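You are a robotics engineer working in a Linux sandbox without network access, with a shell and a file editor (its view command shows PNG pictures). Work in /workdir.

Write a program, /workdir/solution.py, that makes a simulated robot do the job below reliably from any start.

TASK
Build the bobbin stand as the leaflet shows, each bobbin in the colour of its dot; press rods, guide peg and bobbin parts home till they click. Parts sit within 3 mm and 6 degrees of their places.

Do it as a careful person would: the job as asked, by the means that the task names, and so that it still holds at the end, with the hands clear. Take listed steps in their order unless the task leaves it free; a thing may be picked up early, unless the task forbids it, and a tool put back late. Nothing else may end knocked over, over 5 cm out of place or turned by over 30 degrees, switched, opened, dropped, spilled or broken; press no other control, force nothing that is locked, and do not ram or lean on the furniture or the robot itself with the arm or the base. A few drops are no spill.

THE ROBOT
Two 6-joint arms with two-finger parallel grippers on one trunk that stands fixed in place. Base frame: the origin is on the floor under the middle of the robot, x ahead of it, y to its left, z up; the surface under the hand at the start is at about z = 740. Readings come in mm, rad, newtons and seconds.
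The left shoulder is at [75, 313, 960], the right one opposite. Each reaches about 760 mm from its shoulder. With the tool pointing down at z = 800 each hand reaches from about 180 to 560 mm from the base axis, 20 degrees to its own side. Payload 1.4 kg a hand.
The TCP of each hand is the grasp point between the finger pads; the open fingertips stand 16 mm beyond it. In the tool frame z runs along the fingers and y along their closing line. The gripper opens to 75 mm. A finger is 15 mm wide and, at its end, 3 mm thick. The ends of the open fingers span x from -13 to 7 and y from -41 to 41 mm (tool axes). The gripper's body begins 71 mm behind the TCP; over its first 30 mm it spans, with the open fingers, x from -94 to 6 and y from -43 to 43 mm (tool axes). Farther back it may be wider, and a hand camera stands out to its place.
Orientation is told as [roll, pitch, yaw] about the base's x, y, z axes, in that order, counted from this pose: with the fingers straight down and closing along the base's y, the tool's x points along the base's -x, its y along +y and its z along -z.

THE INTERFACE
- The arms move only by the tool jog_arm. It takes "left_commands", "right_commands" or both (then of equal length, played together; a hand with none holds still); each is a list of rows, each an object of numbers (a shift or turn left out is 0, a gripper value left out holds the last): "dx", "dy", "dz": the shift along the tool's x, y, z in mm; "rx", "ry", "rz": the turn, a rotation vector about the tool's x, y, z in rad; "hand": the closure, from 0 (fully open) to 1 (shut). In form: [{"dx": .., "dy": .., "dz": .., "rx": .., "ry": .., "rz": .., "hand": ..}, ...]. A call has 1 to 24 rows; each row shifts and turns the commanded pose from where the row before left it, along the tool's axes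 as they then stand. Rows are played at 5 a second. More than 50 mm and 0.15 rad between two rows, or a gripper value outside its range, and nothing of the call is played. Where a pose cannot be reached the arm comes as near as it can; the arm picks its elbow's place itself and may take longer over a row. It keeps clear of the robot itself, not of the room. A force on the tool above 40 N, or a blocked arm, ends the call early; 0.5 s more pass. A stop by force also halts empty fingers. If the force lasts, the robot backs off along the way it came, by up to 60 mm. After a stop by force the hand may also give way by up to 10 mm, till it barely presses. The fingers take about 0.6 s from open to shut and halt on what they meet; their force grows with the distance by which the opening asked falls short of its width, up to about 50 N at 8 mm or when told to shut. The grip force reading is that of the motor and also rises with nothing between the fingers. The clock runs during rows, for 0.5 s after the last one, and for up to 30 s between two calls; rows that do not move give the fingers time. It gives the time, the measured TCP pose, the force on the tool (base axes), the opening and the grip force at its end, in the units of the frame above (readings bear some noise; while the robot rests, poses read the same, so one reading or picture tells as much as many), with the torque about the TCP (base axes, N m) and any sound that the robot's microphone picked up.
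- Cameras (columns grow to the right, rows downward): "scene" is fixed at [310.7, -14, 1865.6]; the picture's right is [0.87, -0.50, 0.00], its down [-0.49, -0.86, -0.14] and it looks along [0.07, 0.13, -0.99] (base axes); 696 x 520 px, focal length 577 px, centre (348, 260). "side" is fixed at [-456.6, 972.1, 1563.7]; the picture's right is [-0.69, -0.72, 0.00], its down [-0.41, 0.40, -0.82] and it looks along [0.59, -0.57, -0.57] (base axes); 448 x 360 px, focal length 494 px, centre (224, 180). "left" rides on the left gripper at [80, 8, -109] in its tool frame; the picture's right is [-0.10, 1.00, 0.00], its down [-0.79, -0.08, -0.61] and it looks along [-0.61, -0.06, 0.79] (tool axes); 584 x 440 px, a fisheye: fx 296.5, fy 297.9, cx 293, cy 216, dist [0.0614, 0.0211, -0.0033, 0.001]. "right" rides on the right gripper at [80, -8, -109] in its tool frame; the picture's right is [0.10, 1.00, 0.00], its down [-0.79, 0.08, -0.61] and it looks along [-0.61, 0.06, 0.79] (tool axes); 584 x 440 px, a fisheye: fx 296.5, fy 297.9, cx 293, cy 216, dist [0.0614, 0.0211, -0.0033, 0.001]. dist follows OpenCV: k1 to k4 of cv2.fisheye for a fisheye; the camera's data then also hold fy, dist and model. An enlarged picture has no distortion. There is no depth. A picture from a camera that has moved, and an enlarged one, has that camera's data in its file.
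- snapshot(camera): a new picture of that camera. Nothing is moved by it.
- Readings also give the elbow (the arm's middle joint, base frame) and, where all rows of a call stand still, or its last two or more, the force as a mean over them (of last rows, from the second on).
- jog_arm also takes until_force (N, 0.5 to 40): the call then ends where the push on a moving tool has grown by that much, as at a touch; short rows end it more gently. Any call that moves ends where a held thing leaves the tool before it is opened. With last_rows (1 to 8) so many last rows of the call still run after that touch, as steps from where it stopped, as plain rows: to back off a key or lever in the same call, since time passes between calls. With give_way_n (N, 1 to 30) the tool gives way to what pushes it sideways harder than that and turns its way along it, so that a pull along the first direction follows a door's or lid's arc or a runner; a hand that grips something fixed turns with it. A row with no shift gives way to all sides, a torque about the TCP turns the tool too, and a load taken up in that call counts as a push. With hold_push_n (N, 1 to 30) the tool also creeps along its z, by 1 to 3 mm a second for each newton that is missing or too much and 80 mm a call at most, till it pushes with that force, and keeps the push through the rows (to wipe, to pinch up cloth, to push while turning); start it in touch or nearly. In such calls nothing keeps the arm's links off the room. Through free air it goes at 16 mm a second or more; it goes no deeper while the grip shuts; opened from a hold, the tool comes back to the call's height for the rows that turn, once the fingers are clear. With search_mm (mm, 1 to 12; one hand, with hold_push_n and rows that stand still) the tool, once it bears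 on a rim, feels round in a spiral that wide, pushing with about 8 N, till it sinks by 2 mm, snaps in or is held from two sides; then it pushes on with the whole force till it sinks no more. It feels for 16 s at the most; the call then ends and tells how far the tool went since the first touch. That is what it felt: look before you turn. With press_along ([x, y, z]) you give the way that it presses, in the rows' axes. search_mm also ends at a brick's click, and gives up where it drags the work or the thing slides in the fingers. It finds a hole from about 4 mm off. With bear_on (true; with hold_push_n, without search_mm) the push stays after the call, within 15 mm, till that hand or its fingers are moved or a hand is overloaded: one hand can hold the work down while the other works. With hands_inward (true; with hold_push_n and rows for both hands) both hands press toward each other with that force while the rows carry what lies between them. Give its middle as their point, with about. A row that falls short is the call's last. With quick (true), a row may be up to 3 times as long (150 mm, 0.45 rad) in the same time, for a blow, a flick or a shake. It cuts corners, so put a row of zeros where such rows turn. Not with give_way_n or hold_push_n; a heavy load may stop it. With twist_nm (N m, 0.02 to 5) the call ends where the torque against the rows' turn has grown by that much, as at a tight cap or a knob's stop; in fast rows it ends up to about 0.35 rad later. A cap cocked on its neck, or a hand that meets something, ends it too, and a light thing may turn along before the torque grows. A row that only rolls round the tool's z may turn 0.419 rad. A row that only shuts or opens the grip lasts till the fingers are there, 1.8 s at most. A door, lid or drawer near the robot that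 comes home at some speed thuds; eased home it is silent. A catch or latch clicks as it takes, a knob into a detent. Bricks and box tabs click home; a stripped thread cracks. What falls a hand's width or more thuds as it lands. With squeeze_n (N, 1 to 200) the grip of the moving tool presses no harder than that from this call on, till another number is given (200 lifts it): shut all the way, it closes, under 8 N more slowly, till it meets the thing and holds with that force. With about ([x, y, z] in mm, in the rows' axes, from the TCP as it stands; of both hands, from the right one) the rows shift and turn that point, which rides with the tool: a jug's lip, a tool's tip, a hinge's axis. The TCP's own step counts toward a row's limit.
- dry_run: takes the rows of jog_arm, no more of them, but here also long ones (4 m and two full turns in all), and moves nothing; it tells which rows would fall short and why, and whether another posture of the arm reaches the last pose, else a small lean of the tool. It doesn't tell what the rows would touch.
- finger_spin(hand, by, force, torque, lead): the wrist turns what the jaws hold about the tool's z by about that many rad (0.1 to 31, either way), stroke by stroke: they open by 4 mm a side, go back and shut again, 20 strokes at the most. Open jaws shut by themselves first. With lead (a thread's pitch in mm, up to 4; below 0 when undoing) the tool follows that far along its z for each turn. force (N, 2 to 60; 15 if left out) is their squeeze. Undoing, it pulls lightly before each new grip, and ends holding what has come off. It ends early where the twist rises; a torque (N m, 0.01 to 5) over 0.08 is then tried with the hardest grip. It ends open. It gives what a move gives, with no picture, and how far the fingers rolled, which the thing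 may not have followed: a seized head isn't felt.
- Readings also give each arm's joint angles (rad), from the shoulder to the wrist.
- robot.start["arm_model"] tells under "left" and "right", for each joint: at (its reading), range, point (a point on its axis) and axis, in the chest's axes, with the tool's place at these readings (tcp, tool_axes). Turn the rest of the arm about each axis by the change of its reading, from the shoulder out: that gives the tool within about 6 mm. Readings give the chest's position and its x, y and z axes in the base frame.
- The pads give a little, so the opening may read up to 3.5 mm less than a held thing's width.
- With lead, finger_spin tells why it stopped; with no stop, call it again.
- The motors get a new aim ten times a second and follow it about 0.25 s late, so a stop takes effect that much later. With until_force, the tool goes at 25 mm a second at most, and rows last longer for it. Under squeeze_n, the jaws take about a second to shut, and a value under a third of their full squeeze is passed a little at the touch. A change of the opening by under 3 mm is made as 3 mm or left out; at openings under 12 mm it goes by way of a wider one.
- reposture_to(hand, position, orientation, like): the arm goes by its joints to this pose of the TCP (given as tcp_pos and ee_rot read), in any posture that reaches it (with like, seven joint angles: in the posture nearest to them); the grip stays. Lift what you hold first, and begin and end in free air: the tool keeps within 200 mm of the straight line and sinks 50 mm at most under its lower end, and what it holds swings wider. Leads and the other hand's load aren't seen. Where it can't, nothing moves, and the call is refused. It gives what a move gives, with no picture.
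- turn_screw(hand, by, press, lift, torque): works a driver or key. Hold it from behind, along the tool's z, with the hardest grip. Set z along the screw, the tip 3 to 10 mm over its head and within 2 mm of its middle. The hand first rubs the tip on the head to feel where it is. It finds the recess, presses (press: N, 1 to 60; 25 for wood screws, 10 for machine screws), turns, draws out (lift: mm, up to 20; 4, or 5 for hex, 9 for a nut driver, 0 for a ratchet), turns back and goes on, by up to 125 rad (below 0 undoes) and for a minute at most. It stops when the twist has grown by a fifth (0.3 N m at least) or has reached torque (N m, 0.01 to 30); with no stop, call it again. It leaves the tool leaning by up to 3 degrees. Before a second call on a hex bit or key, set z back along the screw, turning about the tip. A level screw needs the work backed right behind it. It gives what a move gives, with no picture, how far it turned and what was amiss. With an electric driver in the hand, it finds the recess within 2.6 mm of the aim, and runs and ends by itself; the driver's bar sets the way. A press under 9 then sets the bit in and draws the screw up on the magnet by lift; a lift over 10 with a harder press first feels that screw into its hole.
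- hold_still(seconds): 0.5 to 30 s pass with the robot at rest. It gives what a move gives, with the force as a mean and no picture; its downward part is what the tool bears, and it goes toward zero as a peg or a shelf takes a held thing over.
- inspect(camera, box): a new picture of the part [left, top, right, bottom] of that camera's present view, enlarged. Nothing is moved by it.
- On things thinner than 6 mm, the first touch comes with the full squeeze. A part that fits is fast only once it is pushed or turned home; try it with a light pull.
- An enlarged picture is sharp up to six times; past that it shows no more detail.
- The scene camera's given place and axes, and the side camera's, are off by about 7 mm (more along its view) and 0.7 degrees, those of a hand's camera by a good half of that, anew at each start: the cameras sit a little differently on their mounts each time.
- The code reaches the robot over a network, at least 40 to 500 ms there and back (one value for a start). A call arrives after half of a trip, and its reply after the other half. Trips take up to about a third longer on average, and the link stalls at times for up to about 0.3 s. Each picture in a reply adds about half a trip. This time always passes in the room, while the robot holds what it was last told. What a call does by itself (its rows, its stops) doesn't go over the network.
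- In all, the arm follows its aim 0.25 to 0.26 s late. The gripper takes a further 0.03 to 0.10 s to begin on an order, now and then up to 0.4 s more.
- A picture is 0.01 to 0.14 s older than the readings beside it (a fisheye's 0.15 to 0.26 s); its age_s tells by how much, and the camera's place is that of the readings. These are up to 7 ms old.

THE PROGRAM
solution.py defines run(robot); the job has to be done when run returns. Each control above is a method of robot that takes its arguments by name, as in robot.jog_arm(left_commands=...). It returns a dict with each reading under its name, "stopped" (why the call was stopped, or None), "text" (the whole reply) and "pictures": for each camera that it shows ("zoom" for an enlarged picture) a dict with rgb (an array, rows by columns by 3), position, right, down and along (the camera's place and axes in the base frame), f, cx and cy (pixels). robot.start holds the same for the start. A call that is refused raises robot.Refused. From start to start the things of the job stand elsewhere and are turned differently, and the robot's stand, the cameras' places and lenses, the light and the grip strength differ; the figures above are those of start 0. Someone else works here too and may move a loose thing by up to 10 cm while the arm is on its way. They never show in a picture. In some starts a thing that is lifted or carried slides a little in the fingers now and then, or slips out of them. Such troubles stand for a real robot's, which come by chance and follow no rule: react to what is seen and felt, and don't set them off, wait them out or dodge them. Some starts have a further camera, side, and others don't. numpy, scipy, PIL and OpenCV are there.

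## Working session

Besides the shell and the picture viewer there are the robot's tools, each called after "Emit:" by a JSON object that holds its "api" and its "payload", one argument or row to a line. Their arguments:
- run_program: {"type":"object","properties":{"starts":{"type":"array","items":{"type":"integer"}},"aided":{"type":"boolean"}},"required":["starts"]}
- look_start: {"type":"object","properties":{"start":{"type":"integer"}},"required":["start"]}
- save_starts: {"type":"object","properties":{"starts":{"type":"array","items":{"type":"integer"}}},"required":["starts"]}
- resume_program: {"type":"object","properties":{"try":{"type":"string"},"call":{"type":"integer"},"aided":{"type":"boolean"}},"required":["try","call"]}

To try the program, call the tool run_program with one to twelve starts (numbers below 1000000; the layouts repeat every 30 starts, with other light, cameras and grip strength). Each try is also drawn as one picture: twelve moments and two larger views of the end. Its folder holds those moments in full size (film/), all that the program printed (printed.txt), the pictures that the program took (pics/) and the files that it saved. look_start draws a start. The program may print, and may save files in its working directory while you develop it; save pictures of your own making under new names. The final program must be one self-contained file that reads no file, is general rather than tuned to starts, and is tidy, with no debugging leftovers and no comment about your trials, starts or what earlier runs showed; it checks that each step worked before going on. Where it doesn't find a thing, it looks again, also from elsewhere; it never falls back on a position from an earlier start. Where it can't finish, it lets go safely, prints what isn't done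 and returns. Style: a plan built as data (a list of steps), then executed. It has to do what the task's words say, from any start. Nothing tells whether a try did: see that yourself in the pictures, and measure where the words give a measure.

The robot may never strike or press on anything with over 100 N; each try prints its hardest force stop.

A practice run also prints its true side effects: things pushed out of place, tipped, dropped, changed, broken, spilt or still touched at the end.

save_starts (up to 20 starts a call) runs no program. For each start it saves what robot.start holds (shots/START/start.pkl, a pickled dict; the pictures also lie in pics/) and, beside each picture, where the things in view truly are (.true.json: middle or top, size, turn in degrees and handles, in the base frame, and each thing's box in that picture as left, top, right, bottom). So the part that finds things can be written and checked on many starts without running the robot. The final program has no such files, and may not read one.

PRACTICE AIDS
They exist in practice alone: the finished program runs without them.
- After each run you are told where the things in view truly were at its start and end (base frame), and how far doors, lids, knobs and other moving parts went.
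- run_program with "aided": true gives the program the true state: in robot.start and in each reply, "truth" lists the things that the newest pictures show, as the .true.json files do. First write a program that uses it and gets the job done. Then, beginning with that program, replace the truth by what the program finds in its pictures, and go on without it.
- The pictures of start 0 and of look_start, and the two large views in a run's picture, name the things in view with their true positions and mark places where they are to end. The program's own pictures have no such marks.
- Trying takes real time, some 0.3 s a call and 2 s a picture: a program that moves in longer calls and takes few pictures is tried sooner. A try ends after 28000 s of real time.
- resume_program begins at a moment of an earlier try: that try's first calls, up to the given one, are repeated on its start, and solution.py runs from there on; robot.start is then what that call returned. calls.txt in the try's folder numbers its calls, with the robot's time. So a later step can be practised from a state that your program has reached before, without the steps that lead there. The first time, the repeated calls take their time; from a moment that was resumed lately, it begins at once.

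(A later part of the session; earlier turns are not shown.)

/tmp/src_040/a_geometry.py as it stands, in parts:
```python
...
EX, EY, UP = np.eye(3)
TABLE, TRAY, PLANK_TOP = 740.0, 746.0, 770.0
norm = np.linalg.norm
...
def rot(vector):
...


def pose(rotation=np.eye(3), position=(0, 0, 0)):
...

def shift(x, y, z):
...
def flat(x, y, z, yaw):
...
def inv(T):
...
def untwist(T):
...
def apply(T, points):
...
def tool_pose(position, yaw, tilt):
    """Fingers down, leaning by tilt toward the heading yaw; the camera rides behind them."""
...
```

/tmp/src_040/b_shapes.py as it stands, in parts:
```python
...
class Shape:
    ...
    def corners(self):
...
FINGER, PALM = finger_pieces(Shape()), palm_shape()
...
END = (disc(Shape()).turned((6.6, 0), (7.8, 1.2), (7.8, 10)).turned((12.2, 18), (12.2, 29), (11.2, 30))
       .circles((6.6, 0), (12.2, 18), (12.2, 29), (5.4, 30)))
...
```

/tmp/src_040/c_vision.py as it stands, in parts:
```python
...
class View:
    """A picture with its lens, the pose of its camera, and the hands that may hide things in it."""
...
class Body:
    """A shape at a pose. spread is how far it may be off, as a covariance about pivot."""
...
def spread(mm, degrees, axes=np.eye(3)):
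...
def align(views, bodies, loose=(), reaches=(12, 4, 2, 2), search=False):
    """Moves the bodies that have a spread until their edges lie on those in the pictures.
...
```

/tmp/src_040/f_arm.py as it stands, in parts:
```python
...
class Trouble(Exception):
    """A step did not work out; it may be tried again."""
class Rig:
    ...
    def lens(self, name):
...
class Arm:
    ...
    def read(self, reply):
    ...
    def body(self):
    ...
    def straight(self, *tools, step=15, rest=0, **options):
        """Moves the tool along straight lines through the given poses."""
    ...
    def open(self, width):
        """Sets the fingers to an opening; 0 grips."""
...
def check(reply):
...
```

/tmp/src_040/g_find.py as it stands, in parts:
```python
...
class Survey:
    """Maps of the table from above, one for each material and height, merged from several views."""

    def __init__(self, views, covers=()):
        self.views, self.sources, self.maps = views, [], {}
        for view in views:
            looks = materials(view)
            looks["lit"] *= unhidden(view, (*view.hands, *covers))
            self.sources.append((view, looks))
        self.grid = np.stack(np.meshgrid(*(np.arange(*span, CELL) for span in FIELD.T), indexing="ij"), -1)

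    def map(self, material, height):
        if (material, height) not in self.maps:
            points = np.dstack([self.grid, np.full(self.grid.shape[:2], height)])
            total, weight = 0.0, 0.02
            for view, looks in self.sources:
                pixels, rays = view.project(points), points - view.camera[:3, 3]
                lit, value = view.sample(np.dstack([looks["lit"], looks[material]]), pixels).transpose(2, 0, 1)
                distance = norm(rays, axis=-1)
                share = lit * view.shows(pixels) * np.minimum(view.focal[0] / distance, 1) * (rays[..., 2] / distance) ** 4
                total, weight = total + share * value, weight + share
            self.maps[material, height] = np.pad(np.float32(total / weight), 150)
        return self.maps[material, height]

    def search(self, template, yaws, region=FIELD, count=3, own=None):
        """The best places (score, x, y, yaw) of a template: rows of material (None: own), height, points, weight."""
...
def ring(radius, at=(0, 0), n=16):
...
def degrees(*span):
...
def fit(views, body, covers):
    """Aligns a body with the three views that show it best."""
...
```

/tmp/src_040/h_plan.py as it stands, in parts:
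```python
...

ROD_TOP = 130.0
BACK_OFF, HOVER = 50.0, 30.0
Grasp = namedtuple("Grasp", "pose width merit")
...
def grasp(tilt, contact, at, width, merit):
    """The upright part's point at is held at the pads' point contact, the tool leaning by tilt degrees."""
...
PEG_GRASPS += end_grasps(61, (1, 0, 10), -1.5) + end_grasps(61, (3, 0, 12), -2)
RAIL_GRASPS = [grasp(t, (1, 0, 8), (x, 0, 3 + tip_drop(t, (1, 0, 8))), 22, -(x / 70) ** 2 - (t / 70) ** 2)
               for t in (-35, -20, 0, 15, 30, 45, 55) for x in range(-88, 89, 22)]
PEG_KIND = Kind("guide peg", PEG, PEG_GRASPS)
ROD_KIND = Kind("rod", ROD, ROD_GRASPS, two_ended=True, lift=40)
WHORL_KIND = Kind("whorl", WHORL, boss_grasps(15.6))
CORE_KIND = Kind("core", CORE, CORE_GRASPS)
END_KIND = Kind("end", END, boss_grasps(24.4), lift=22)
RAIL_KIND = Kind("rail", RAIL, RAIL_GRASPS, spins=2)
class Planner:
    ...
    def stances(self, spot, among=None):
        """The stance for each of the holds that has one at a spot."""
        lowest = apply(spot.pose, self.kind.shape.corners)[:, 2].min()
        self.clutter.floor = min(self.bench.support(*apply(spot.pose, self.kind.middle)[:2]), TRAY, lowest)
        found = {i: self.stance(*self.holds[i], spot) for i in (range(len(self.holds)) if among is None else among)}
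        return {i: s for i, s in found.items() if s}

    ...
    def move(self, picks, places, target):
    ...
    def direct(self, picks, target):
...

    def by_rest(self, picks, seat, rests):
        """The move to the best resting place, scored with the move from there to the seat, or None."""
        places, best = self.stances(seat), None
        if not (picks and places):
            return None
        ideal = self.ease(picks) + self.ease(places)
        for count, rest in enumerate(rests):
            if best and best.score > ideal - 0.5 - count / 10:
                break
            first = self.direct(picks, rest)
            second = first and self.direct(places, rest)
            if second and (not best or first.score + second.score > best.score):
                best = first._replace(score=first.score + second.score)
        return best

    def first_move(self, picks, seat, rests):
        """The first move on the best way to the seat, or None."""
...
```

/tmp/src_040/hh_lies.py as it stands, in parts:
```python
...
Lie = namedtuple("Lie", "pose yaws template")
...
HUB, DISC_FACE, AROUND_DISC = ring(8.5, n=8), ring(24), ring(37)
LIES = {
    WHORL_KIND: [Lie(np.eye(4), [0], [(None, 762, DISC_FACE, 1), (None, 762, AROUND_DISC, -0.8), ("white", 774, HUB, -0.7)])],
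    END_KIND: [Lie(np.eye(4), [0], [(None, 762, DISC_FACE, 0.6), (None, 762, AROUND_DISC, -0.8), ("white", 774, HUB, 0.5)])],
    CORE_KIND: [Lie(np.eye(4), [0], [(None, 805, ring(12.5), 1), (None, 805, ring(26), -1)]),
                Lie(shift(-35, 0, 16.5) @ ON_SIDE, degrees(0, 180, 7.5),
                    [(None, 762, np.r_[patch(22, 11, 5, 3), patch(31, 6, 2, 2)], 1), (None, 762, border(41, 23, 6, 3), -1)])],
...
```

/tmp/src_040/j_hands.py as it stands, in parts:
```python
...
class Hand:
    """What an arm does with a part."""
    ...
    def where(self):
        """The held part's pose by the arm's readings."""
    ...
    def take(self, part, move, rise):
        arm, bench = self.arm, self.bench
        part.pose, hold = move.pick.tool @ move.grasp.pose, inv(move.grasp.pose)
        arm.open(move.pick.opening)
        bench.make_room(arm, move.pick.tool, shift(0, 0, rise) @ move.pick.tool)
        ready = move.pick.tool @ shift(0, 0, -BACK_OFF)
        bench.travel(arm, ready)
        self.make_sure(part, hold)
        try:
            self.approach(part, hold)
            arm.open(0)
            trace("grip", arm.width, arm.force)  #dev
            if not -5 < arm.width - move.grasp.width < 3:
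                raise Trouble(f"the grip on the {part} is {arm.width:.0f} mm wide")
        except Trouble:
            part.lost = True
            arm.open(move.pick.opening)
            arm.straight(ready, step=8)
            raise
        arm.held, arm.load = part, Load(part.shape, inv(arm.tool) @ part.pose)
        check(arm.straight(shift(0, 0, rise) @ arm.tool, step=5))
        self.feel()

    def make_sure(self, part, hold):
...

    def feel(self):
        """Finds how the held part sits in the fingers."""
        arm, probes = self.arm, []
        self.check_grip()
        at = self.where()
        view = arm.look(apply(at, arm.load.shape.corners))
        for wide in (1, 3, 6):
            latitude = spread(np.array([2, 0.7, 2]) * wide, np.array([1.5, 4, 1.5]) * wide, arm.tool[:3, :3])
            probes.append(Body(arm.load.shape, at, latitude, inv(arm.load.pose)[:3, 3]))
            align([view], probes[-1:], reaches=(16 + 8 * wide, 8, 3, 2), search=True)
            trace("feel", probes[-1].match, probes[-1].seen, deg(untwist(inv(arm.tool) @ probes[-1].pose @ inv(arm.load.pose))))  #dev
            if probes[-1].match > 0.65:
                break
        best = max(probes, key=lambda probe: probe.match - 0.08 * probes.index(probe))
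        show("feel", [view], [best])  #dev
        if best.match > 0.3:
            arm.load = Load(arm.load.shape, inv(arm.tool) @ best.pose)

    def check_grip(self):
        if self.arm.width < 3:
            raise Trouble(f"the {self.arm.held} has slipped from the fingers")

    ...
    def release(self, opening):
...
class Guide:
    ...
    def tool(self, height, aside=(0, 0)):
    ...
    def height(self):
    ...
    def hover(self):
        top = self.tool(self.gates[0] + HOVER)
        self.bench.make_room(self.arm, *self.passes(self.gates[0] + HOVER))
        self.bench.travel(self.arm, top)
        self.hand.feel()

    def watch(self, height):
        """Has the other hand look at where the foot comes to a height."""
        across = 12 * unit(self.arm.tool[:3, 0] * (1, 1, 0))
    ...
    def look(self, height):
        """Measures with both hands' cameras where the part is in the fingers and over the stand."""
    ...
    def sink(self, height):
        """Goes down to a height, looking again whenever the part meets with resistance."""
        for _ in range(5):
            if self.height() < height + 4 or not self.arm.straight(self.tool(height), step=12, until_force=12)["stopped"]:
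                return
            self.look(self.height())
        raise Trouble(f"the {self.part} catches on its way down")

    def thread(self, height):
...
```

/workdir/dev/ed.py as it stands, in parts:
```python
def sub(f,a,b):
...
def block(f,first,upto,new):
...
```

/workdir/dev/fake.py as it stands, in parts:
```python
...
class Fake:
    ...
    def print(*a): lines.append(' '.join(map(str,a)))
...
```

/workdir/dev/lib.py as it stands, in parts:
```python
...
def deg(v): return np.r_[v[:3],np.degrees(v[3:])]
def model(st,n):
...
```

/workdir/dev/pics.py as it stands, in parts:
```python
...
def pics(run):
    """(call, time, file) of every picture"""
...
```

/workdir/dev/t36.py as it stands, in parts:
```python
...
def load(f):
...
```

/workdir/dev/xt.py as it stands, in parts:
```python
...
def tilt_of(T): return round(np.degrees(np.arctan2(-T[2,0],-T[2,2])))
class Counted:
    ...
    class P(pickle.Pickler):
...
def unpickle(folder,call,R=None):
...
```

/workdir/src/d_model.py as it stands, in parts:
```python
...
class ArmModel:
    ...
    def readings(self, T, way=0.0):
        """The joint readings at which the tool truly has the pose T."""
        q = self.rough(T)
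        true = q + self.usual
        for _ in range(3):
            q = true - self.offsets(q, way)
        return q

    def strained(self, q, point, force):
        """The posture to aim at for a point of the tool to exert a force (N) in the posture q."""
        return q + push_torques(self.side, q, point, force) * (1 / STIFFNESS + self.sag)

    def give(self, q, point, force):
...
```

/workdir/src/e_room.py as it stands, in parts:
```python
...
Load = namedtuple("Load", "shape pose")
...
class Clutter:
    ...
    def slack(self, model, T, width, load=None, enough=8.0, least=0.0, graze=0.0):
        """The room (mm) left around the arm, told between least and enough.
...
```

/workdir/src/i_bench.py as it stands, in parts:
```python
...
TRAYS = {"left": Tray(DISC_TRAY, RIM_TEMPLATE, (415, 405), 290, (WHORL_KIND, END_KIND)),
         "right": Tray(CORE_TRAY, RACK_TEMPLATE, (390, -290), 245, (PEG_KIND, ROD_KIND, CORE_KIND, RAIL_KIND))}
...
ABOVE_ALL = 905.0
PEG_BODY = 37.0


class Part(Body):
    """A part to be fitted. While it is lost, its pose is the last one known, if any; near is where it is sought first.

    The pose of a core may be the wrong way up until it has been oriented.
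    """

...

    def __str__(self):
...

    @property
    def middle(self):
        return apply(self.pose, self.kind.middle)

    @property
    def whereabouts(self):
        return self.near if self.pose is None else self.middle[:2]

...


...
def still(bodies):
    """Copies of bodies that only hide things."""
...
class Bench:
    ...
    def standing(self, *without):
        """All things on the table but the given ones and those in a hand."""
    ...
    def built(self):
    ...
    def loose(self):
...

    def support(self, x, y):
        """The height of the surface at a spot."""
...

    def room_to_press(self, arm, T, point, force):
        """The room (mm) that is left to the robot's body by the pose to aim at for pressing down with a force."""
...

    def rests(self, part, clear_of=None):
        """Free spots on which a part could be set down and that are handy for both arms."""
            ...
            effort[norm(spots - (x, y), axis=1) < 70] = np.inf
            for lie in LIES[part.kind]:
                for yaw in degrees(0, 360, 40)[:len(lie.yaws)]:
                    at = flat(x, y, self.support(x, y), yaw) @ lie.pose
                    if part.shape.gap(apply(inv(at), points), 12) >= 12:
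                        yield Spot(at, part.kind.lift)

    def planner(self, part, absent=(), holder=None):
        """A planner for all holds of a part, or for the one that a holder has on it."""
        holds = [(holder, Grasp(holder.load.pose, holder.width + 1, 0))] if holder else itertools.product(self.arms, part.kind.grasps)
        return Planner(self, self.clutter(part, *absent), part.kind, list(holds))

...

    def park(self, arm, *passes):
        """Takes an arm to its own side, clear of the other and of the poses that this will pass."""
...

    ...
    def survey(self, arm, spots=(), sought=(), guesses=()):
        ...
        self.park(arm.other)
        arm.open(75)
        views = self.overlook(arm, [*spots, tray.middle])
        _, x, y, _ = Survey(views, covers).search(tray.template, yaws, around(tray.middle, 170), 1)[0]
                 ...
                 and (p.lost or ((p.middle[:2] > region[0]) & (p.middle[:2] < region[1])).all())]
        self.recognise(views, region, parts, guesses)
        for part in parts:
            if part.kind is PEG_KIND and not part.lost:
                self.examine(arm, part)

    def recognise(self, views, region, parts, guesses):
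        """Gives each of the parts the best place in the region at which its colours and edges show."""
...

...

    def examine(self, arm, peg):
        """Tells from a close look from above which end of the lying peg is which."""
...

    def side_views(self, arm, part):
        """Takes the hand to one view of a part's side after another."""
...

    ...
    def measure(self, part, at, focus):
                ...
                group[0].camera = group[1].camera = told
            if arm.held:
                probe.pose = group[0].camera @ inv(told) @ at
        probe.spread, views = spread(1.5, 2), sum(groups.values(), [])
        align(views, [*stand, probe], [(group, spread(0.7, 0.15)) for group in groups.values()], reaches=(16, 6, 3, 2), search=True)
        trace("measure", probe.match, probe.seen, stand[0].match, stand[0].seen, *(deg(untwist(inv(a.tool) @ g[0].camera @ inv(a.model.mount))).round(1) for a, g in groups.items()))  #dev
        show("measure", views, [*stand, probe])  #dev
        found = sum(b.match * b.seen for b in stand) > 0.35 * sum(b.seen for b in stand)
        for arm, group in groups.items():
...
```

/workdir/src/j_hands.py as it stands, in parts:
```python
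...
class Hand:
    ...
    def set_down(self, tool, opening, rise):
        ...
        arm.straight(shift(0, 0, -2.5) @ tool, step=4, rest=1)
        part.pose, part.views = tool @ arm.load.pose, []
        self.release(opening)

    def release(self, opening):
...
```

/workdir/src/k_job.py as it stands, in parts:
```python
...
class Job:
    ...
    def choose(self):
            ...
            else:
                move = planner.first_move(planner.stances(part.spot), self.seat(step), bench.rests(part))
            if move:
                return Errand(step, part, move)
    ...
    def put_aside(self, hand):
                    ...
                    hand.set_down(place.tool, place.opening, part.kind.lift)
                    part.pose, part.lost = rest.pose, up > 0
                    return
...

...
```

View /tmp/s.png

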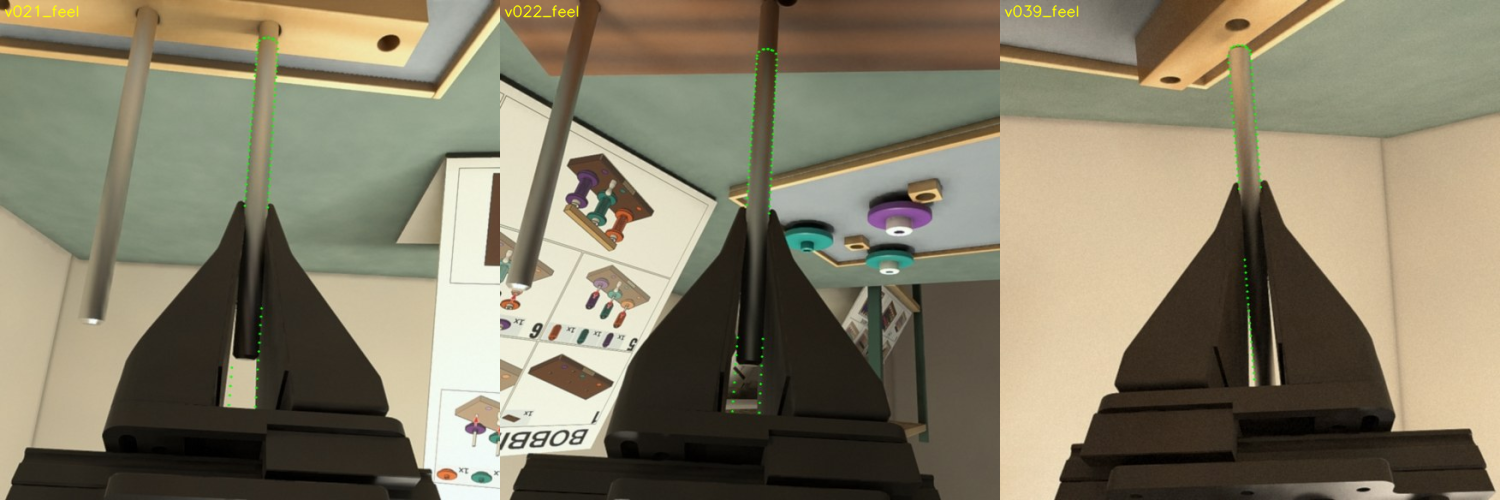

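```bash
cd /workdir; cat dev/pics.py | head -30; ls runs/040_start44/pics | sed -n 100,108p; sed -n 214,220p runs/040_start44/calls.txt | cut -c1-140
```

```text
import re,glob,os
def pics(run):
    """(call, time, file) of every picture"""
    fs=sorted((f for f in glob.glob(f'/workdir/runs/{run}/pics/*.png') if not os.path.basename(f).startswith('000')),key=lambda f:int(os.path.basename(f).split('_')[0]))
    cs=[(int(l.split()[0]),float(l.split()[1])) for l in open(f'/workdir/runs/{run}/calls.txt') if l[0].isdigit() and l.split()[3] in ('inspect','snapshot')]
    return [(*c,f) for c,f in zip(cs,fs)]
093_right.png
096_right.json
096_right.png
098_right.json
098_right.png
1000_left.json
1000_left.png
1001_zoom.json
1001_zoom.png
214 377.4 s jog_arm
215 378.2 s jog_arm
216 379.5 s jog_arm
217 381.9 s jog_arm
218 382.1 s inspect
219 385.8 s jog_arm
220 390.2 s jog_arm
```

```bash
cd /workdir; cat > /tmp/e2.py <<'EOF'
import sys; sys.path.insert(0,'dev')
from ed import *
block('j_hands.py','    def feel(self):','    def check_grip','''    def feel(self):
        """Finds how the held part sits in the fingers, where it may have turned or slid down along its axis."""
        self.check_grip()
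        arm, at, shape, rated = self.arm, self.where(), self.arm.load.shape, []
        slid = [at @ shift(0, 0, -np.sign(at[2, 2]) * mm) for mm in range(5, int(arm.held.kind.height / 3), 5)]
        view = arm.look(np.r_[apply(at, shape.corners), apply(slid[-1], shape.corners)])
        for start, wide, doubt in [(at, 1, 0), (at, 3, 0.08), (at, 6, 0.16), *((T, 1, 0.08) for T in slid)]:
            latitude = spread(np.array([2, 0.7, 2]) * wide, np.array([1.5, 4, 1.5]) * wide, arm.tool[:3, :3])
            probe = Body(shape, start, latitude, apply(inv(start), arm.tool[:3, 3]))
            align([view], [probe], reaches=(16 + 8 * wide, 8, 3, 2), search=True)
            rated.append((probe.seen * (probe.match - doubt - 0.3), probe))
        merit, best = max(rated, key=lambda pair: pair[0])
        trace("feel", best.match, best.seen, deg(untwist(inv(arm.tool) @ best.pose @ inv(arm.load.pose))), np.array([m for m, _ in rated]).round())  #dev
        show("feel", [view], [best])  #dev
        if merit > 0:
            arm.load = Load(shape, inv(arm.tool) @ best.pose)

''')
sub('j_hands.py','''        check(arm.straight(shift(0, 0, rise) @ arm.tool, step=5))
        self.feel()
''','''        for _ in range(3):
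            check(arm.straight(shift(0, 0, rise) @ arm.tool, step=5))
            before = apply(self.where(), part.kind.middle)
            self.feel()
            rise = rise and before[2] - apply(self.where(), part.kind.middle)[2]
            if rise < 4:
                break
''')
sub('j_hands.py','''                return
            self.look(self.height())
        raise Trouble(f"the {self.part} catches''','''                return
            self.hand.feel()
            self.look(self.height())
        raise Trouble(f"the {self.part} catches''')
EOF
python /tmp/e2.py; cat > dev/t67.py <<'EOF'
exec(open('dev/lib.py').read()); exec(open('dev/xt.py').read().split('run_=run')[0]); exec(open('dev/pics.py').read())
import json,sys
from PIL import Image
def show(*a): pass
LINE=[]
def trace(*a): LINE.append(a)
for st in sys.argv[1:]:
    folder=f'040_start{st}'; P={c:f for c,t,f in pics(folder)}
    for f in sorted(glob.glob(f'runs/{folder}/c0*.pkl')):
        call=int(f[-8:-4]); job=unpickle(folder,call); b=job.bench
        a=next((a for a in b.arms if a.held),None)
        if not a or call not in P or 'zoom' not in P[call]: continue
        pic=json.load(open(P[call][:-4]+'.json')); pic['rgb']=np.array(Image.open(P[call]).convert('RGB'))
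        a.look=lambda pts=None: View(pic,a.tool@a.model.mount,[x.body() for x in b.arms],a.lens.mat)
        t0=time.process_time(); Hand(b,a).feel(); L=LINE[-1]
        if a.held.kind is ROD_KIND or norm(L[3][:3])>1.5: print(st,call,str(a.held),round(L[1],2),L[2],L[3].round(1),L[4],round(time.process_time()-t0,1),flush=True)
EOF
(python dev/t67.py 44 30 31 32 33 37 > /tmp/o1 2>&1 &  python dev/t67.py 39 41 43 48 49 >/tmp/o2 2>&1; wait); cat /tmp/o1 /tmp/o2 | sed 's/  */ /g; s/\. / /g' | cut -c1-150
```

```text
44 173 rod 0.94 68 [ 0 0 -0.3 -0 0 -0 ] [44 39 34 38 36 31 29 33 30 25 23 26.] 0.5
44 218 rod 0.84 76 [ 0.8 -0 0.9 -0.1 -0.1 0 ] [41 37 31 39 41 38 32 40 40 28 26 26.] 0.5
44 377 rod 0.88 69 [-0.1 0 -0.2 -0 0.3 0 ] [40 37 31 32 32 25 28 34 25 24 23 20.] 0.3
44 444 rod 0.85 157 [ 0 0 -0 -0 -0 0.] [86 55 44 53 49 44 40 42 39 36 32 25.] 1.0
30 239 rod 0.98 85 [ 0 -0 -0.1 0 -0 -0 ] [58 51 44 46 43 42 35 32 28 26 24 21.] 0.6
30 285 rod 0.99 80 [-0.1 0 -0.2 0 0.1 -0 ] [55 50 44 46 47 45 34 31 28 23 22 20.] 0.5
30 333 rod 0.99 71 [ 0 0 -0.2 0 0 -0 ] [49 42 37 40 42 37 31 27 25 23 22 18.] 0.5
31 171 rod 0.94 70 [ 0.1 -0 -0.4 -0 -0 0 ] [45 40 35 35 35 36 26 25 21 23 20 18.] 0.4
31 215 rod 0.86 64 [-0.1 -0 -0.2 0 0.3 -0 ] [36 31 26 30 27 26 22 24 23 21 19 17.] 0.2
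31 264 rod 1.0 69 [-0.1 -0 -0.2 0 0.1 -0 ] [48 43 37 39 36 37 29 24 23 19 18 20.] 0.4
32 213 rod 0.93 76 [-0 0 -0.5 -0 0.1 -0 ] [48 43 38 37 38 38 34 26 25 23 23 24.] 0.5
32 264 rod 0.92 63 [ 0.1 0 -0.2 -0 -0 -0 ] [39 34 28 29 32 26 25 22 29 26 22 20.] 0.2
32 316 rod 1.0 83 [ 3.1 -0 4.3 -0 -0.9 0 ] [50 49 45 51 44 38 32 27 27 22 26 20.] 0.9
33 179 rod 0.9 61 [ 0.1 -0 0 -0 -0.2 0 ] [37 31 28 26 25 21 25 23 25 19 18 16.] 0.2
33 223 rod 0.95 65 [ 0.2 -0 -0 -0 -0.3 0 ] [43 38 33 35 32 30 26 30 28 25 24 22.] 0.2
33 265 rod 0.94 63 [ 0.1 -0 -0.1 -0 -0.1 0 ] [40 35 30 30 29 27 24 25 26 23 22 19.] 0.2
37 253 rod 0.9 68 [-0 -0 -0.2 0 0.2 -0 ] [41 35 29 27 29 26 25 26 26 20 19 18.] 0.4
37 306 rod 0.85 66 [ 0.1 -0 0 -0 -0.2 0 ] [36 31 26 26 25 25 20 22 18 16 14 11.] 0.3
37 351 rod 0.88 69 [-0.1 0 -0.2 0 0.5 -0 ] [40 36 28 34 33 34 30 28 26 23 21 18.] 0.3
39 167 rod 0.9 63 [ 0 -0 -0.1 0 0 0 ] [38 33 27 29 25 26 23 22 24 20 20 14.] 0.2
39 214 rod 0.94 68 [-0 -0 0 -0 0 0.] [44 38 33 35 32 27 27 28 24 24 21 21.] 0.3
39 258 rod 0.99 72 [-0 -0 -0.2 0 0.1 -0 ] [49 44 39 40 38 38 27 23 20 22 19 17.] 0.4
41 185 rod 0.88 67 [-0.1 -0 -0 -0 0.2 0 ] [39 32 25 31 30 27 29 26 25 22 19 17.] 0.3
41 237 rod 0.93 75 [-0.2 0.1 0.1 0.1 0.4 -0.2] [48 42 36 40 32 36 35 33 28 31 27 23.] 0.5
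41 282 rod 0.99 76 [ 0.1 -0 -0.1 -0 -0.1 0 ] [52 46 40 46 45 37 29 26 26 25 20 22.] 0.7
43 113 rod 0.9 91 [ 0.3 0 -0.1 -0 -0.3 -0.1] [55 49 40 41 38 36 36 32 32 28 27 29.] 0.7
43 210 rod 0.94 71 [ 0.1 -0 -0.1 -0 -0.1 0 ] [46 38 32 31 34 36 25 22 22 18 15 17.] 0.4
43 294 rod 0.81 64 [-0.2 0 -0.2 0 0.6 -0 ] [33 30 25 23 24 24 21 22 20 20 15 17.] 0.2
43 344 rod 0.83 78 [-0.1 0 -0.7 -0 0.3 0 ] [42 10 16 34 29 26 26 23 20 18 16 14.] 0.3
48 180 rod 0.98 80 [-0 -0 -0.2 0 0.1 -0 ] [54 49 42 43 38 36 31 26 22 20 20 18.] 0.8
48 231 rod 1.0 77 [ 0.1 0 0 -0 -0.1 0 ] [54 48 42 45 41 33 33 25 21 20 18 19.] 0.7
48 272 rod 0.99 77 [ 0 -0 -0.2 0 0.1 -0 ] [53 48 42 42 40 35 34 23 21 19 18 17.] 0.7
49 176 rod 0.9 63 [ 0.2 -0 -0.1 -0 -0.3 0 ] [38 33 28 29 30 25 23 25 23 22 21 19.] 0.2
49 224 rod 0.96 71 [ 0.1 -0 -0.3 -0 -0.1 0 ] [47 41 35 38 33 30 30 25 25 22 21 19.] 0.5
49 294 rod 0.96 71 [-0 -0 -0.3 0 0.1 -0 ] [47 41 35 37 35 36 28 27 27 25 23 20.] 0.6
```

```bash
cd /workdir; cp /tmp/src_040/j_hands.py src/j_hands.py; cat > /tmp/e3.py <<'EOF'
import sys; sys.path.insert(0,'dev')
from ed import *
sub('j_hands.py','''        view = arm.look(apply(at, arm.load.shape.corners))
        for wide''','''        view = arm.look(apply(at, arm.load.shape.corners))
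        for wide''')
sub('j_hands.py','''        best = max(probes, key=lambda probe: probe.match - 0.08 * probes.index(probe))
''','''        best = slid_down([view], max(probes, key=lambda probe: probe.match - 0.08 * probes.index(probe)), at)
''')
sub('j_hands.py','        arm.open(move.pick.opening)\n        bench.make_room','        bench.set_fingers(arm, move.pick.opening)\n        bench.make_room')
sub('h_plan.py','two_ended=True, lift=40','two_ended=True, lift=66')
s=open('src/g_find.py').read()
s+='''

def slid_down(views, probe, at, covers=()):
    """The probe, or one that has slid down along its axis from the pose at if the views clearly show that."""
    slides = range(10, int(probe.shape.corners[:, 2].max() / 3), 6)
    others = [Body(probe.shape, at @ shift(0, 0, -np.sign(at[2, 2]) * mm), spread(2.2, 2), probe.pivot) for mm in slides]
    for other in others:
        align(views, [other, *covers], reaches=(20, 6, 3, 2), search=True)
    if others: trace("  slides", np.array([body.seen * (body.match - (0.3 if body is probe else 0.38)) for body in [probe, *others]]).round())  #dev
    return max([probe, *others], key=lambda body: body.seen * (body.match - (0.3 if body is probe else 0.38)))
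'''
open('src/g_find.py','w').write(s)
sub('i_bench.py','''            if arm.held:
                probe.pose = group[0].camera @ inv(told) @ at
''','''            if arm.held:
                probe.pose = at = group[0].camera @ inv(told) @ at
''')
sub('i_bench.py','''reaches=(16, 6, 3, 2), search=True)
        trace("measure"''','''reaches=(16, 6, 3, 2), search=True)
        if any(arm.held for arm in self.arms):
            probe = slid_down(views, probe, probe.pose if probe.match > 0.45 else at, still(stand))
        trace("measure"''')
sub('i_bench.py','''    def park(self, arm, *passes):''','''    def set_fingers(self, arm, width):
        """Gives an empty hand an opening, after parking it if the fingers would get near something where it is."""
        clutter = self.clutter()
        slacks = [clutter.slack(arm.model, arm.tool, w, enough=5, least=-50) for w in np.linspace(arm.width, width, 6)]
        if min(slacks) < slacks[0] - 0.5:
            self.park(arm)
        arm.open(width)

    def park(self, arm, *passes):''')
sub('i_bench.py','''        arm.open(75)
        views = self.overlook''','''        self.set_fingers(arm, 75)
        views = self.overlook''')
EOF
python /tmp/e3.py; grep -n "guess\|===\|TROUBLE\|CHECKPOINT" runs/040_start31/trace.txt | grep -v "spare$\|taken$" | tail -32 | cut -c1-120
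```

```text
1034:=== purple end left -1.07 56 55 seat 1601.6
1049:TROUBLE the grip on the purple end is 14 mm wide
1061:  guess teal end 0.98 0.92 [499.4  379.48 762.12] 
1062:  guess orange end 0.93 0.85 [533.45 470.15 759.76] 
1063:  guess purple end 0.6 0.65 [523.3  136.96 756.09] 
1069:=== purple end left -1.22 50 49 seat 1664.7
1086:TROUBLE the grip on the purple end is 14 mm wide
1098:  guess teal end 1.01 0.93 [499.32 379.41 762.16] 
1099:  guess orange end 0.99 0.87 [534.   469.98 759.99] 
1100:  guess purple end 0.6 0.69 [523.71 137.36 756.58] 
1107:=== purple end left -1.27 -36 -35 seat 1725.4
1126:TROUBLE the grip on the purple end is 14 mm wide
1138:  guess teal end 0.99 0.9 [500.1  379.2  763.05] 
1139:  guess orange end 0.94 0.9 [534.43 470.69 761.73] 
1140:  guess purple end 0.59 0.66 [524.36 138.42 756.24] 
1144:=== purple end left -1.71 25 25 seat 1797.8
1160:TROUBLE the grip on the purple end is 14 mm wide
1172:  guess teal end 0.93 0.93 [499.71 379.77 762.67] 
1173:  guess orange end 0.85 0.81 [533.06 469.12 760.51] 
1174:  guess purple end 0.6 0.71 [525.82 139.31 756.23] 
1178:=== purple end left -1.89 25 25 seat 1861.6
1193:TROUBLE the grip on the purple end is 14 mm wide
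1205:  guess teal end 0.97 0.91 [499.25 379.33 761.67] 
1206:  guess orange end 0.92 0.85 [533.34 470.11 759.3 ] 
1207:  guess purple end 0.6 0.68 [525.18 138.07 756.09] 
1214:=== purple end left -1.93 35 35 seat 1919.5
1226:TROUBLE the grip on the purple end is 14 mm wide
1240:  guess teal end 1.01 0.92 [499.88 379.37 761.9 ] 
1241:  guess orange end 1.0 0.86 [534.57 470.53 758.84] 
1242:  guess purple end 0.6 0.68 [525.63 139.01 756.31] 
1248:=== purple end left -2.21 56 55 seat 1981.2
1265:TROUBLE the grip on the purple end is 14 mm wide
```

```bash
cd /workdir; sed -n 1034,1049p runs/040_start31/trace.txt | grep "pic\|sharpen\|round" | cut -c1-100; grep -n "CHECKPOINT" runs/040_start31/trace.txt | tail -3; n=$(sed -n 1034,1049p runs/040_start31/trace.txt | grep pic | head -1 | awk '{printf "%03d",$2}'); python dev/sheet.py /tmp/s.png 2 runs/040_start31/v${n}_*.jpg $(ls runs/040_start31/v*_feel.jpg | sed -n 11p)
```

```text
round 0.67 119 [0.25 2.24 0.  ]
sharpen purple end 0.66 0.66 444 [-0.66  0.05  0.23  0.01 -0.08  0.  ]
   pic 109
sharpen purple end 0.66 0.66 871 [-0.56  0.43 -0.14 -0.07  0.02  0.  ]
   pic 110
750:CHECKPOINT 623 cpu 122
787:CHECKPOINT 662 cpu 129
805:CHECKPOINT 675 cpu 130
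```

View /tmp/s.png

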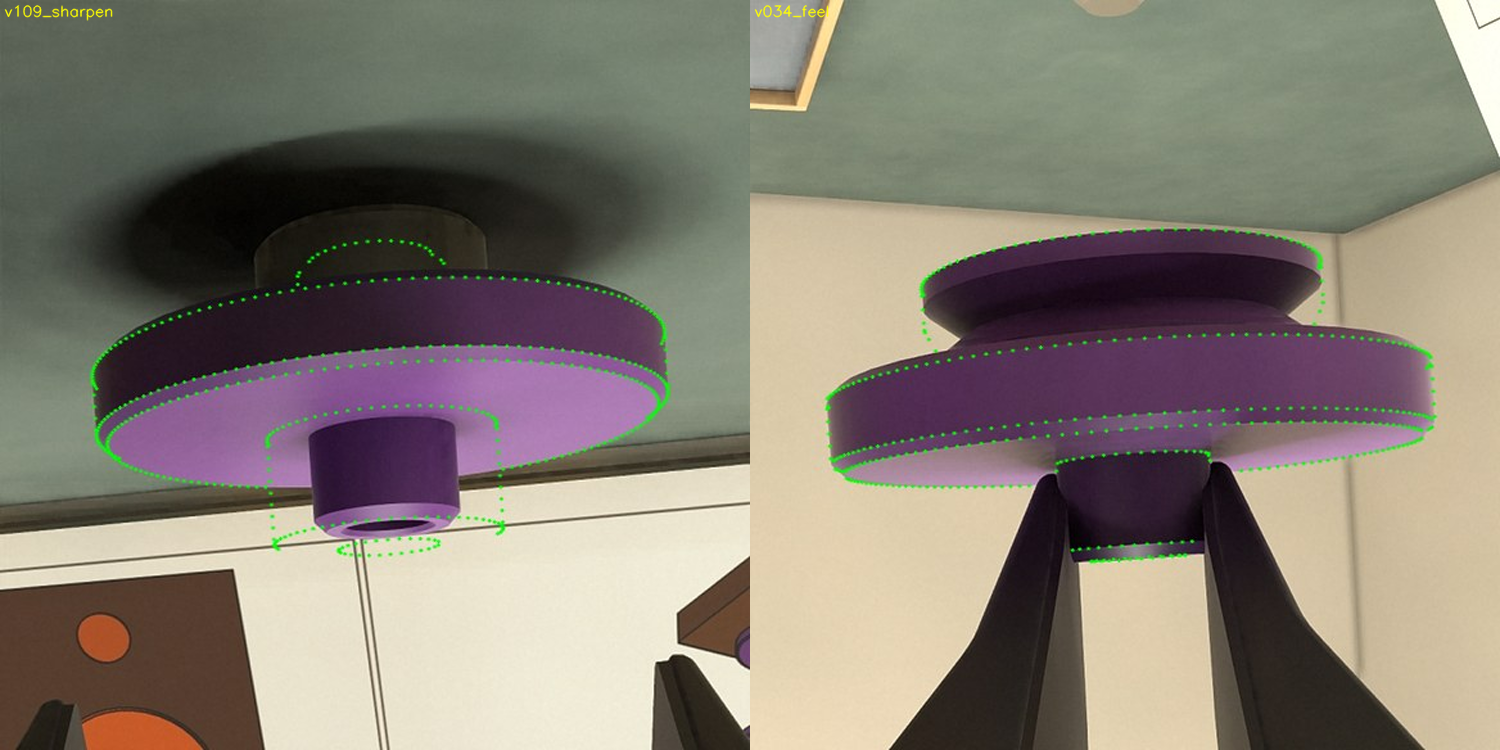

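```bash
cd /workdir; for f in runs/040_start*/trace.txt runs/038_start*/trace.txt; do grep -n "left the tool\|leaves\|slipped\|thud" $f | head -4 | cut -c1-150 | sed "s|^|${f:5:11} |"; done
```

```text
040_start31 706:!! 1047.3 thud stopped in row 6 (right hand): the held thing left the tool; the commanded pose is now the measured one
040_start31 707:TROUBLE a move was stopped: stopped in row 6 (right hand): the held thing left the tool; the commanded pose is now the measured one
040_start31 807:!! 1209.5 thud stopped in row 12 (left hand): the held thing left the tool; the commanded pose is now the measured one
040_start31 808:TROUBLE a move was stopped: stopped in row 12 (left hand): the held thing left the tool; the commanded pose is now the measured one
040_start41 842:!! 1037.0 None stopped in row 5 (left hand): the held thing left the tool; the commanded pose is now the measured one
040_start41 843:TROUBLE a move was stopped: stopped in row 5 (left hand): the held thing left the tool; the commanded pose is now the measured one
038_start1/ 277:!! 421.6 None stopped in row 8 (right hand): the held thing left the tool; the commanded pose is now the measured one
038_start1/ 278:TROUBLE a move was stopped: stopped in row 8 (right hand): the held thing left the tool; the commanded pose is now the measured one
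038_start19 1060:!! 1649.8 thud None
038_start19 1703:!! 2871.8 thud stopped in row 12 (left hand): the held thing left the tool; the commanded pose is now the measured one
038_start19 1704:TROUBLE a move was stopped: stopped in row 12 (left hand): the held thing left the tool; the commanded pose is now the measured one
```

```bash
cd /workdir; for s in 040_start31:706 040_start31:807 040_start41:842 038_start1:277 038_start19:1703; do f=runs/${s%:*}/trace.txt; n=${s#*:}; head -$n $f | grep "^===" | tail -1; sed -n "$((n-3)),$((n-1))p" $f | cut -c1-70 | tr '\n' '|'; echo; tail -n +$n $f | grep "guess" | grep -v "spare$\|taken$" | head -4 | cut -c1-70 | tr '\n' '|'; echo; echo; done
```

```text
=== orange core right -0.82 -26 62 seat 1028.8
feel 0.71 192 [ 0.87 -0.82 -0.41  0.21 -0.46  0.27]|   pic 77|CHECKPOINT 586 cpu 113|
  guess rail 0.95 0.93 [ 423.1  -302.16  757.06] |  guess orange core 0.97 0.69 [ 297.16 -367.1   760.85] |  guess teal end 0.99 0.92 [499.58 379.55 761.85] |  guess orange end 0.88 0.81 [534.12 469.38 760.83] |

=== purple end left -0.13 27 25 seat 1182.0
   pic 89|CHECKPOINT 675 cpu 130|  followed [-3.  9. -2.  1. -3. -3.]|
  guess teal end 0.99 0.92 [499.58 379.55 761.85] |  guess orange end 0.88 0.81 [534.12 469.38 760.83] |  guess purple end 0.6 0.68 [531.45 141.41 756.34] |  guess teal end 0.99 0.9 [499.34 379.82 762.08] |

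=== purple end left -0.33 35 35 seat 1017.2
feel 0.86 387 [ 0.2   1.18 -0.17 -0.44 -0.41 -0.09]|   pic 87|CHECKPOINT 722 cpu 119|
  guess orange end 1.08 0.95 [344.15 365.43 759.91] |  guess teal end 1.05 0.9 [367.77 596.09 760.26] |  guess purple end 1.05 0.86 [634.83 470.88 760.15] |

=== rod right -0.51 55 55 seat 389.7
feel 0.89 66 [-0.29  0.64 -0.38 -0.11 -0.29 -0.12]|   pic 23|CHECKPOINT 240 cpu 46|


=== orange end left -0.89 50 49 seat 2758.8
TROUBLE something is in the way of the left hand|plank 0.98 129|  plank moved by 0.82|
```

```bash
cd /workdir; cat > /tmp/e4.py <<'EOF'
import sys; sys.path.insert(0,'dev')
from ed import *
# relief
sub('g_find.py','''    """Maps of the table from above, one for each material and height, merged from several views."""

    def __init__(self, views, covers=()):
''','''    """Maps of the table from above, one for each material and height, merged from several views.

    relief tells how much higher than elsewhere things lie at some spots.
    """

    def __init__(self, views, covers=(), relief=lambda spots: 0.0):
''')
sub('g_find.py','''indexing="ij"), -1)
''','''indexing="ij"), -1)
        self.relief = relief(self.grid) + np.zeros(self.grid.shape[:2])
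''')
sub('g_find.py','points = np.dstack([self.grid, np.full(self.grid.shape[:2], height)])','points = np.dstack([self.grid, self.relief + height])')
block('i_bench.py','    def support(self, x, y):','    def room_to_press','''    def support(self, spots):
        """The height of the surface at a spot, or at each of many."""
        tops = [(self.plank, (135, 60), PLANK_TOP)] + [(self.fixtures.get(name), (130, 170), TRAY) for name in TRAYS]
        inside = [((np.abs((spots - b.pose[:2, 3]) @ b.pose[:2, :2]) < size).all(-1), z) for b, size, z in tops if b]
        return np.select(*zip(*inside), TABLE)

''')
sub('h_plan.py','self.bench.support(*apply(spot.pose, self.kind.middle)[:2])','self.bench.support(apply(spot.pose, self.kind.middle)[:2])')
sub('i_bench.py','''            for lie in LIES[part.kind]:
                for yaw in degrees(0, 360, 40)[:len(lie.yaws)]:
                    at = flat(x, y, self.support(x, y), yaw) @ lie.pose
''','''            for lie in [toppling(part.kind)] if part.overturned else LIES[part.kind]:
                for yaw in degrees(0, 360, 40)[:len(lie.yaws)]:
                    at = flat(x, y, self.support((x, y)), yaw) @ lie.pose
''')
sub('i_bench.py','''        holds = [(holder, Grasp(holder.load.pose, holder.width + 1, 0))] if holder else itertools.product(self.arms, part.kind.grasps)
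''','''        grasps = RIM_GRASPS if part.overturned else part.kind.grasps
        holds = [(holder, Grasp(holder.load.pose, holder.width + 1, 0))] if holder else itertools.product(self.arms, grasps)
''')
sub('i_bench.py','''    @property
    def spot(self):''','''    @property
    def overturned(self):
        """Whether it is a disc that has to be righted before it can be taken by its boss."""
        return self.kind in (WHORL_KIND, END_KIND) and self.pose[2, 2] < 0.65

    @property
    def spot(self):''')
sub('i_bench.py','''        self.recognise(views, region, parts, guesses)
        for part in parts:
            if part.kind is PEG_KIND and not part.lost:
''','''        self.recognise(views, region, parts, guesses, {PEG_KIND, *(part.kind for part in sought)})
        for part in parts:
            if (part.kind is PEG_KIND or part in sought) and not part.lost:
''')
block('i_bench.py','    def recognise(','        for part in parts:\n            part.lost = True','''    def recognise(self, views, region, parts, guesses, unsure):
        """Gives each of the parts the best place in the region at which its colours and edges show.

        Parts of the unsure kinds may lie in any of their variant ways.
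        """
        covers = still([*self.fixtures.values(), *self.built()])
        survey = Survey(views, covers, lambda spots: np.maximum(self.support(spots) - TRAY, 0))
        scored = [(1.0, guess) for guess in guesses]
        for kind, colour in dict.fromkeys((p.kind, p.colour) for p in parts):
            for lie in LIES[kind]:
                for score, x, y, yaw in survey.search(lie.template, lie.yaws, region, 3, colour):
                    at = flat(x, y, self.support((x, y)), yaw) @ lie.pose
                    variants = VARIANTS[kind][:None if kind in unsure else 1]
                    scored += [(score, Part(kind, colour, at @ variant)) for variant in variants if score > 0.5]
        for _, guess in scored:
            guess.spread = spread((4, 4, 3), 10 if guess.kind is PEG_KIND else 2 if guess.kind is ROD_KIND else 5)
            fit(views, guess, covers)
''')
block('i_bench.py','    def examine(','    def side_views','''    def examine(self, arm, part):
        """Tells from two close looks at its side in which of its variant ways a part lies."""
        box, covers = part.middle + 1.25 * (apply(part.pose, part.shape.corners) - part.middle), still(self.standing(part))
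        looks = [(arm.look(), arm.look(box)) for _ in itertools.islice(self.side_views(arm, part), 2)]
        probes = [Body(part.shape, part.pose @ v, spread((4, 4, 3), 8), part.kind.middle) for v in VARIANTS[part.kind]]
        for probe, (views, reach) in itertools.product(probes, zip(zip(*looks), (12, 20))):
            views = [copy.copy(view) for view in views]
            align(views, [probe, *covers], [([view], spread(0.8, 0.2)) for view in views[1:]], (reach, 6, 3), search=True)
        best = max(probes, key=lambda probe: probe.match)
        trace("examine", str(part), np.array([p.match for p in probes]), deg(untwist(inv(part.pose) @ best.pose)), best.pose[:3, 2])  #dev
        if looks: show("examine", [look[1] for look in looks], [best])  #dev
        part.pose, part.lost = best.pose, bool(looks) and best.match < 0.4

''')
sub('i_bench.py','PEG_BODY = 37.0\n','')
s=open('src/hh_lies.py').read()
s=s.replace('(None, 762, DISC_FACE, 0.6), (None, 762, AROUND_DISC, -0.8), ("white", 774, HUB, 0.5)','(None, 762, DISC_FACE, 0.75), (None, 762, AROUND_DISC, -0.8), ("white", 774, HUB, 0.35)')
s+='''

def hinged(height, turn):
    """A turn of a part about a point of its axis."""
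    return shift(0, 0, height) @ pose(rot(np.asarray(turn, float))) @ shift(0, 0, -height)


def toppling(kind):
    """A disc on its rim, leaning so far that it drops on its foot when let go."""
    leaning = hinged(DISC_MIDDLE, EY * np.radians(66))
    return Lie(shift(0, 0, -apply(leaning, kind.shape.corners)[:, 2].min()) @ leaning, degrees(0, 360, 40), None)


# Other ways in which a part may lie when, from above, it seems to lie in the first one.
TUMBLED = [hinged(DISC_MIDDLE, (x, y, 0)) @ hinged(DISC_MIDDLE, EX * flip) for flip in (0, np.pi) for x, y in [(0, 0), *ring(0.45, n=6)]]
VARIANTS = {
    WHORL_KIND: TUMBLED, END_KIND: TUMBLED, CORE_KIND: [np.eye(4)], RAIL_KIND: [np.eye(4)],
    PEG_KIND: [shift(0, 0, along) @ hinged(37, EX * flip) for along in (0, -12, 12) for flip in (0, np.pi)],
    ROD_KIND: [np.eye(4), *(hinged(74 + 74 * np.sign(pitch), EY * pitch) for pitch in (-0.3, -0.18, -0.07, 0.07, 0.18, 0.3))]}
'''
open('src/hh_lies.py','w').write(s)
sub('h_plan.py','ROD_TOP = 130.0\n','ROD_TOP, DISC_MIDDLE = 130.0, 14.0\n')
sub('h_plan.py','''RAIL_GRASPS = [''','''RIM_GRASPS = [grasp(t, (1, 0, 9), UP * DISC_MIDDLE, 60, 0) for t in range(90, 271, 9)]
RAIL_GRASPS = [''')
sub('h_plan.py','''    def by_rest(self''','''    def to_rest(self, picks, rests):
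        """The best move to any of the first resting places, or None."""
        moves = (self.direct(picks, rest) for rest in rests)
        return max(itertools.islice(filter(None, moves), 8), key=lambda m: m.score, default=None)

    def by_rest(self''')
sub('k_job.py','''            else:
                move = planner.first_move(''','''            elif part.overturned:
                move = planner.to_rest(planner.stances(part.spot), bench.rests(part))
            else:
                move = planner.first_move(''')
sub('k_job.py','part.pose, part.lost = rest.pose, up > 0','part.pose, part.lost = rest.pose, part.lost or up > 0')
sub('j_hands.py','''        part.pose, part.views = tool @ arm.load.pose, []
        self.release(opening)''','''        part.pose, part.views = tool @ arm.load.pose, []
        part.lost = part.overturned
        self.release(opening)''')
EOF
python /tmp/e4.py; grep -n "support(" src/*.py | cut -c1-140; cat > dev/t68.py <<'EOF'
exec(open('dev/t64.py').read().split("if __name__")[0])
job=unpickle('040_start31',662); b=job.bench
for a in b.arms: b.park(a)
p=next(p for p in b.loose() if str(p)=='purple end')
for xy in [(525,138),(300,300),(350,-100),(600,450),(260,100)]:
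  for tilt in (180,150,90):
    T=hinged(14,EY*np.radians(tilt)); p.pose=shift(*xy,float(b.support(xy))-apply(T,END.corners)[:,2].min())@T
    t0=time.process_time(); pl=b.planner(p); picks=pl.stances(p.spot); mv=pl.to_rest(picks,b.rests(p))
    print(xy,tilt,len(picks),mv and (mv.arm.name,round(mv.score,2),tilt_of(mv.pick.tool),tilt_of(mv.place.tool),mv.pick.opening,mv.place.opening,mv.target.pose[:3,3].round()),round(time.process_time()-t0,1),flush=True)
EOF
python dev/t68.py
```

```text
src/h_plan.py:121:        self.clutter.floor = min(self.bench.support(apply(spot.pose, self.kind.middle)[:2]), TRAY, lowest)
src/i_bench.py:83:    def support(self, spots):
src/i_bench.py:112:                    at = flat(x, y, self.support((x, y)), yaw) @ lie.pose
src/i_bench.py:346:        survey = Survey(views, covers, lambda spots: np.maximum(self.support(spots) - TRAY, 0))
src/i_bench.py:351:                    at = flat(x, y, self.support((x, y)), yaw) @ lie.pose
  FOLLOW left 2 [ 309.  309. 1011.]
  FOLLOW right 3 [ 309. -310. 1011.]
(525, 138) 180 12 None 1.3
(525, 138) 150 11 None 1.1
(525, 138) 90 10 ('left', np.float64(-0.16), 9, 33, 75, 75, array([367., -90., 763.])) 2.1
(300, 300) 180 12 None 1.1
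(300, 300) 150 5 ('left', np.float64(-0.72), -24, 60, 75, 75, array([ 318., -257.,  769.])) 1.9
(300, 300) 90 3 ('left', np.float64(-0.11), 0, 24, 75, 75, array([367., -90., 763.])) 1.1
(350, -100) 180 18 None 1.7
(350, -100) 150 20 ('right', np.float64(-0.9), -24, 60, 75, 75, array([527., -90., 763.])) 2.8
(350, -100) 90 8 ('right', np.float64(-0.08), 0, 24, 75, 75, array([ 298., -103.,  763.])) 3.1
(600, 450) 180 5 None 0.5
(600, 450) 150 6 None 0.7
(600, 450) 90 5 ('left', np.float64(-0.19), 27, 51, 75, 75, array([447., -90., 763.])) 2.2
(260, 100) 180 0 None 4.0
(260, 100) 150 0 None 2.4
(260, 100) 90 0 None 1.4
```

```bash
cd /workdir; cat > dev/t69.py <<'EOF'
exec(open('dev/t64.py').read().split("if __name__")[0])
# floor clearance of hand for a contact at height h
for name,h in (('pick whorl',14),('pick end',16),('place',30)):
  for c in ((1,0,9),(3,0,11),(-2,0,9),(4,0,12)):
    out=[]
    for t in range(-80,95,5):
        T=tool_pose((0,0,0),0,np.radians(t)); T=shift(0,0,h)@T@shift(*-np.array(c,float))
        f=apply(T,FINGER.corners)[:,2].min(); p=apply(T,PALM.corners)[:,2].min()
        if f>0 and p>4: out.append(t)
    print(name,c,out[0],out[-1])
job=unpickle('040_start31',662); b=job.bench
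for a in b.arms: b.park(a)
p=next(p for p in b.loose() if str(p)=='purple end')
for xy in [(525,138),(300,300),(350,-100),(600,450)]:
    T=hinged(14,EY*np.radians(180)); p.pose=shift(*xy,float(b.support(xy))-apply(T,END.corners)[:,2].min())@T
    pl=b.planner(p); picks=pl.stances(p.spot); print(xy,[(pl.holds[i][0].name[0],tilt_of(s.tool)) for i,s in picks.items()])
S=set()
for r in itertools.islice(b.rests(p),45):
    S|={(pl.holds[i][0].name[0],tilt_of(s.tool)) for i,s in pl.stances(r).items()}
print(sorted(S))
EOF
python dev/t69.py | sed "s/[(',]//g"
```

```text
pick whorl 1 0 9) -35 55
pick whorl 3 0 11) -35 55
pick whorl -2 0 9) -40 50
pick whorl 4 0 12) -40 55
pick end 1 0 9) -40 55
pick end 3 0 11) -40 55
pick end -2 0 9) -40 55
pick end 4 0 12) -40 55
place 1 0 9) -45 60
place 3 0 11) -45 60
place -2 0 9) -45 60
place 4 0 12) -45 60
  FOLLOW left 2 [ 309.  309. 1011.]
  FOLLOW right 3 [ 309. -310. 1011.]
525 138) [l -27) l -18) l -9) l 0) l 9) l 18) l 27) l 36) l 45) l 54) r 45) r 54)]
300 300) [l -36) l -27) l -18) l -9) l 0) l 9) l 18) l 27) l 36) l 45) r 45) r 54)]
350 -100) [l -27) l -18) l -9) l 0) l 9) l 18) l 27) l 36) r -27) r -18) r -9) r 0) r 9) r 18) r 27) r 36) r 45) r 54)]
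600 450) [l 18) l 27) l 36) l 45) l 54)]
[l -42) l -34) l -33) l -30) l -27) l -25) l -24) l 24) l 25) l 27) l 30) l 33) l 34) l 36) l 39) l 42) l 43) l 45) l 51) l 52) l 54) l 60) r -42) r -34) r -33) r -27) r -25) r -24) r 24) r 25) r 27) r 30) r 33) r 34) r 36) r 42) r 43) r 45) r 51) r 52) r 54) r 60)]
```

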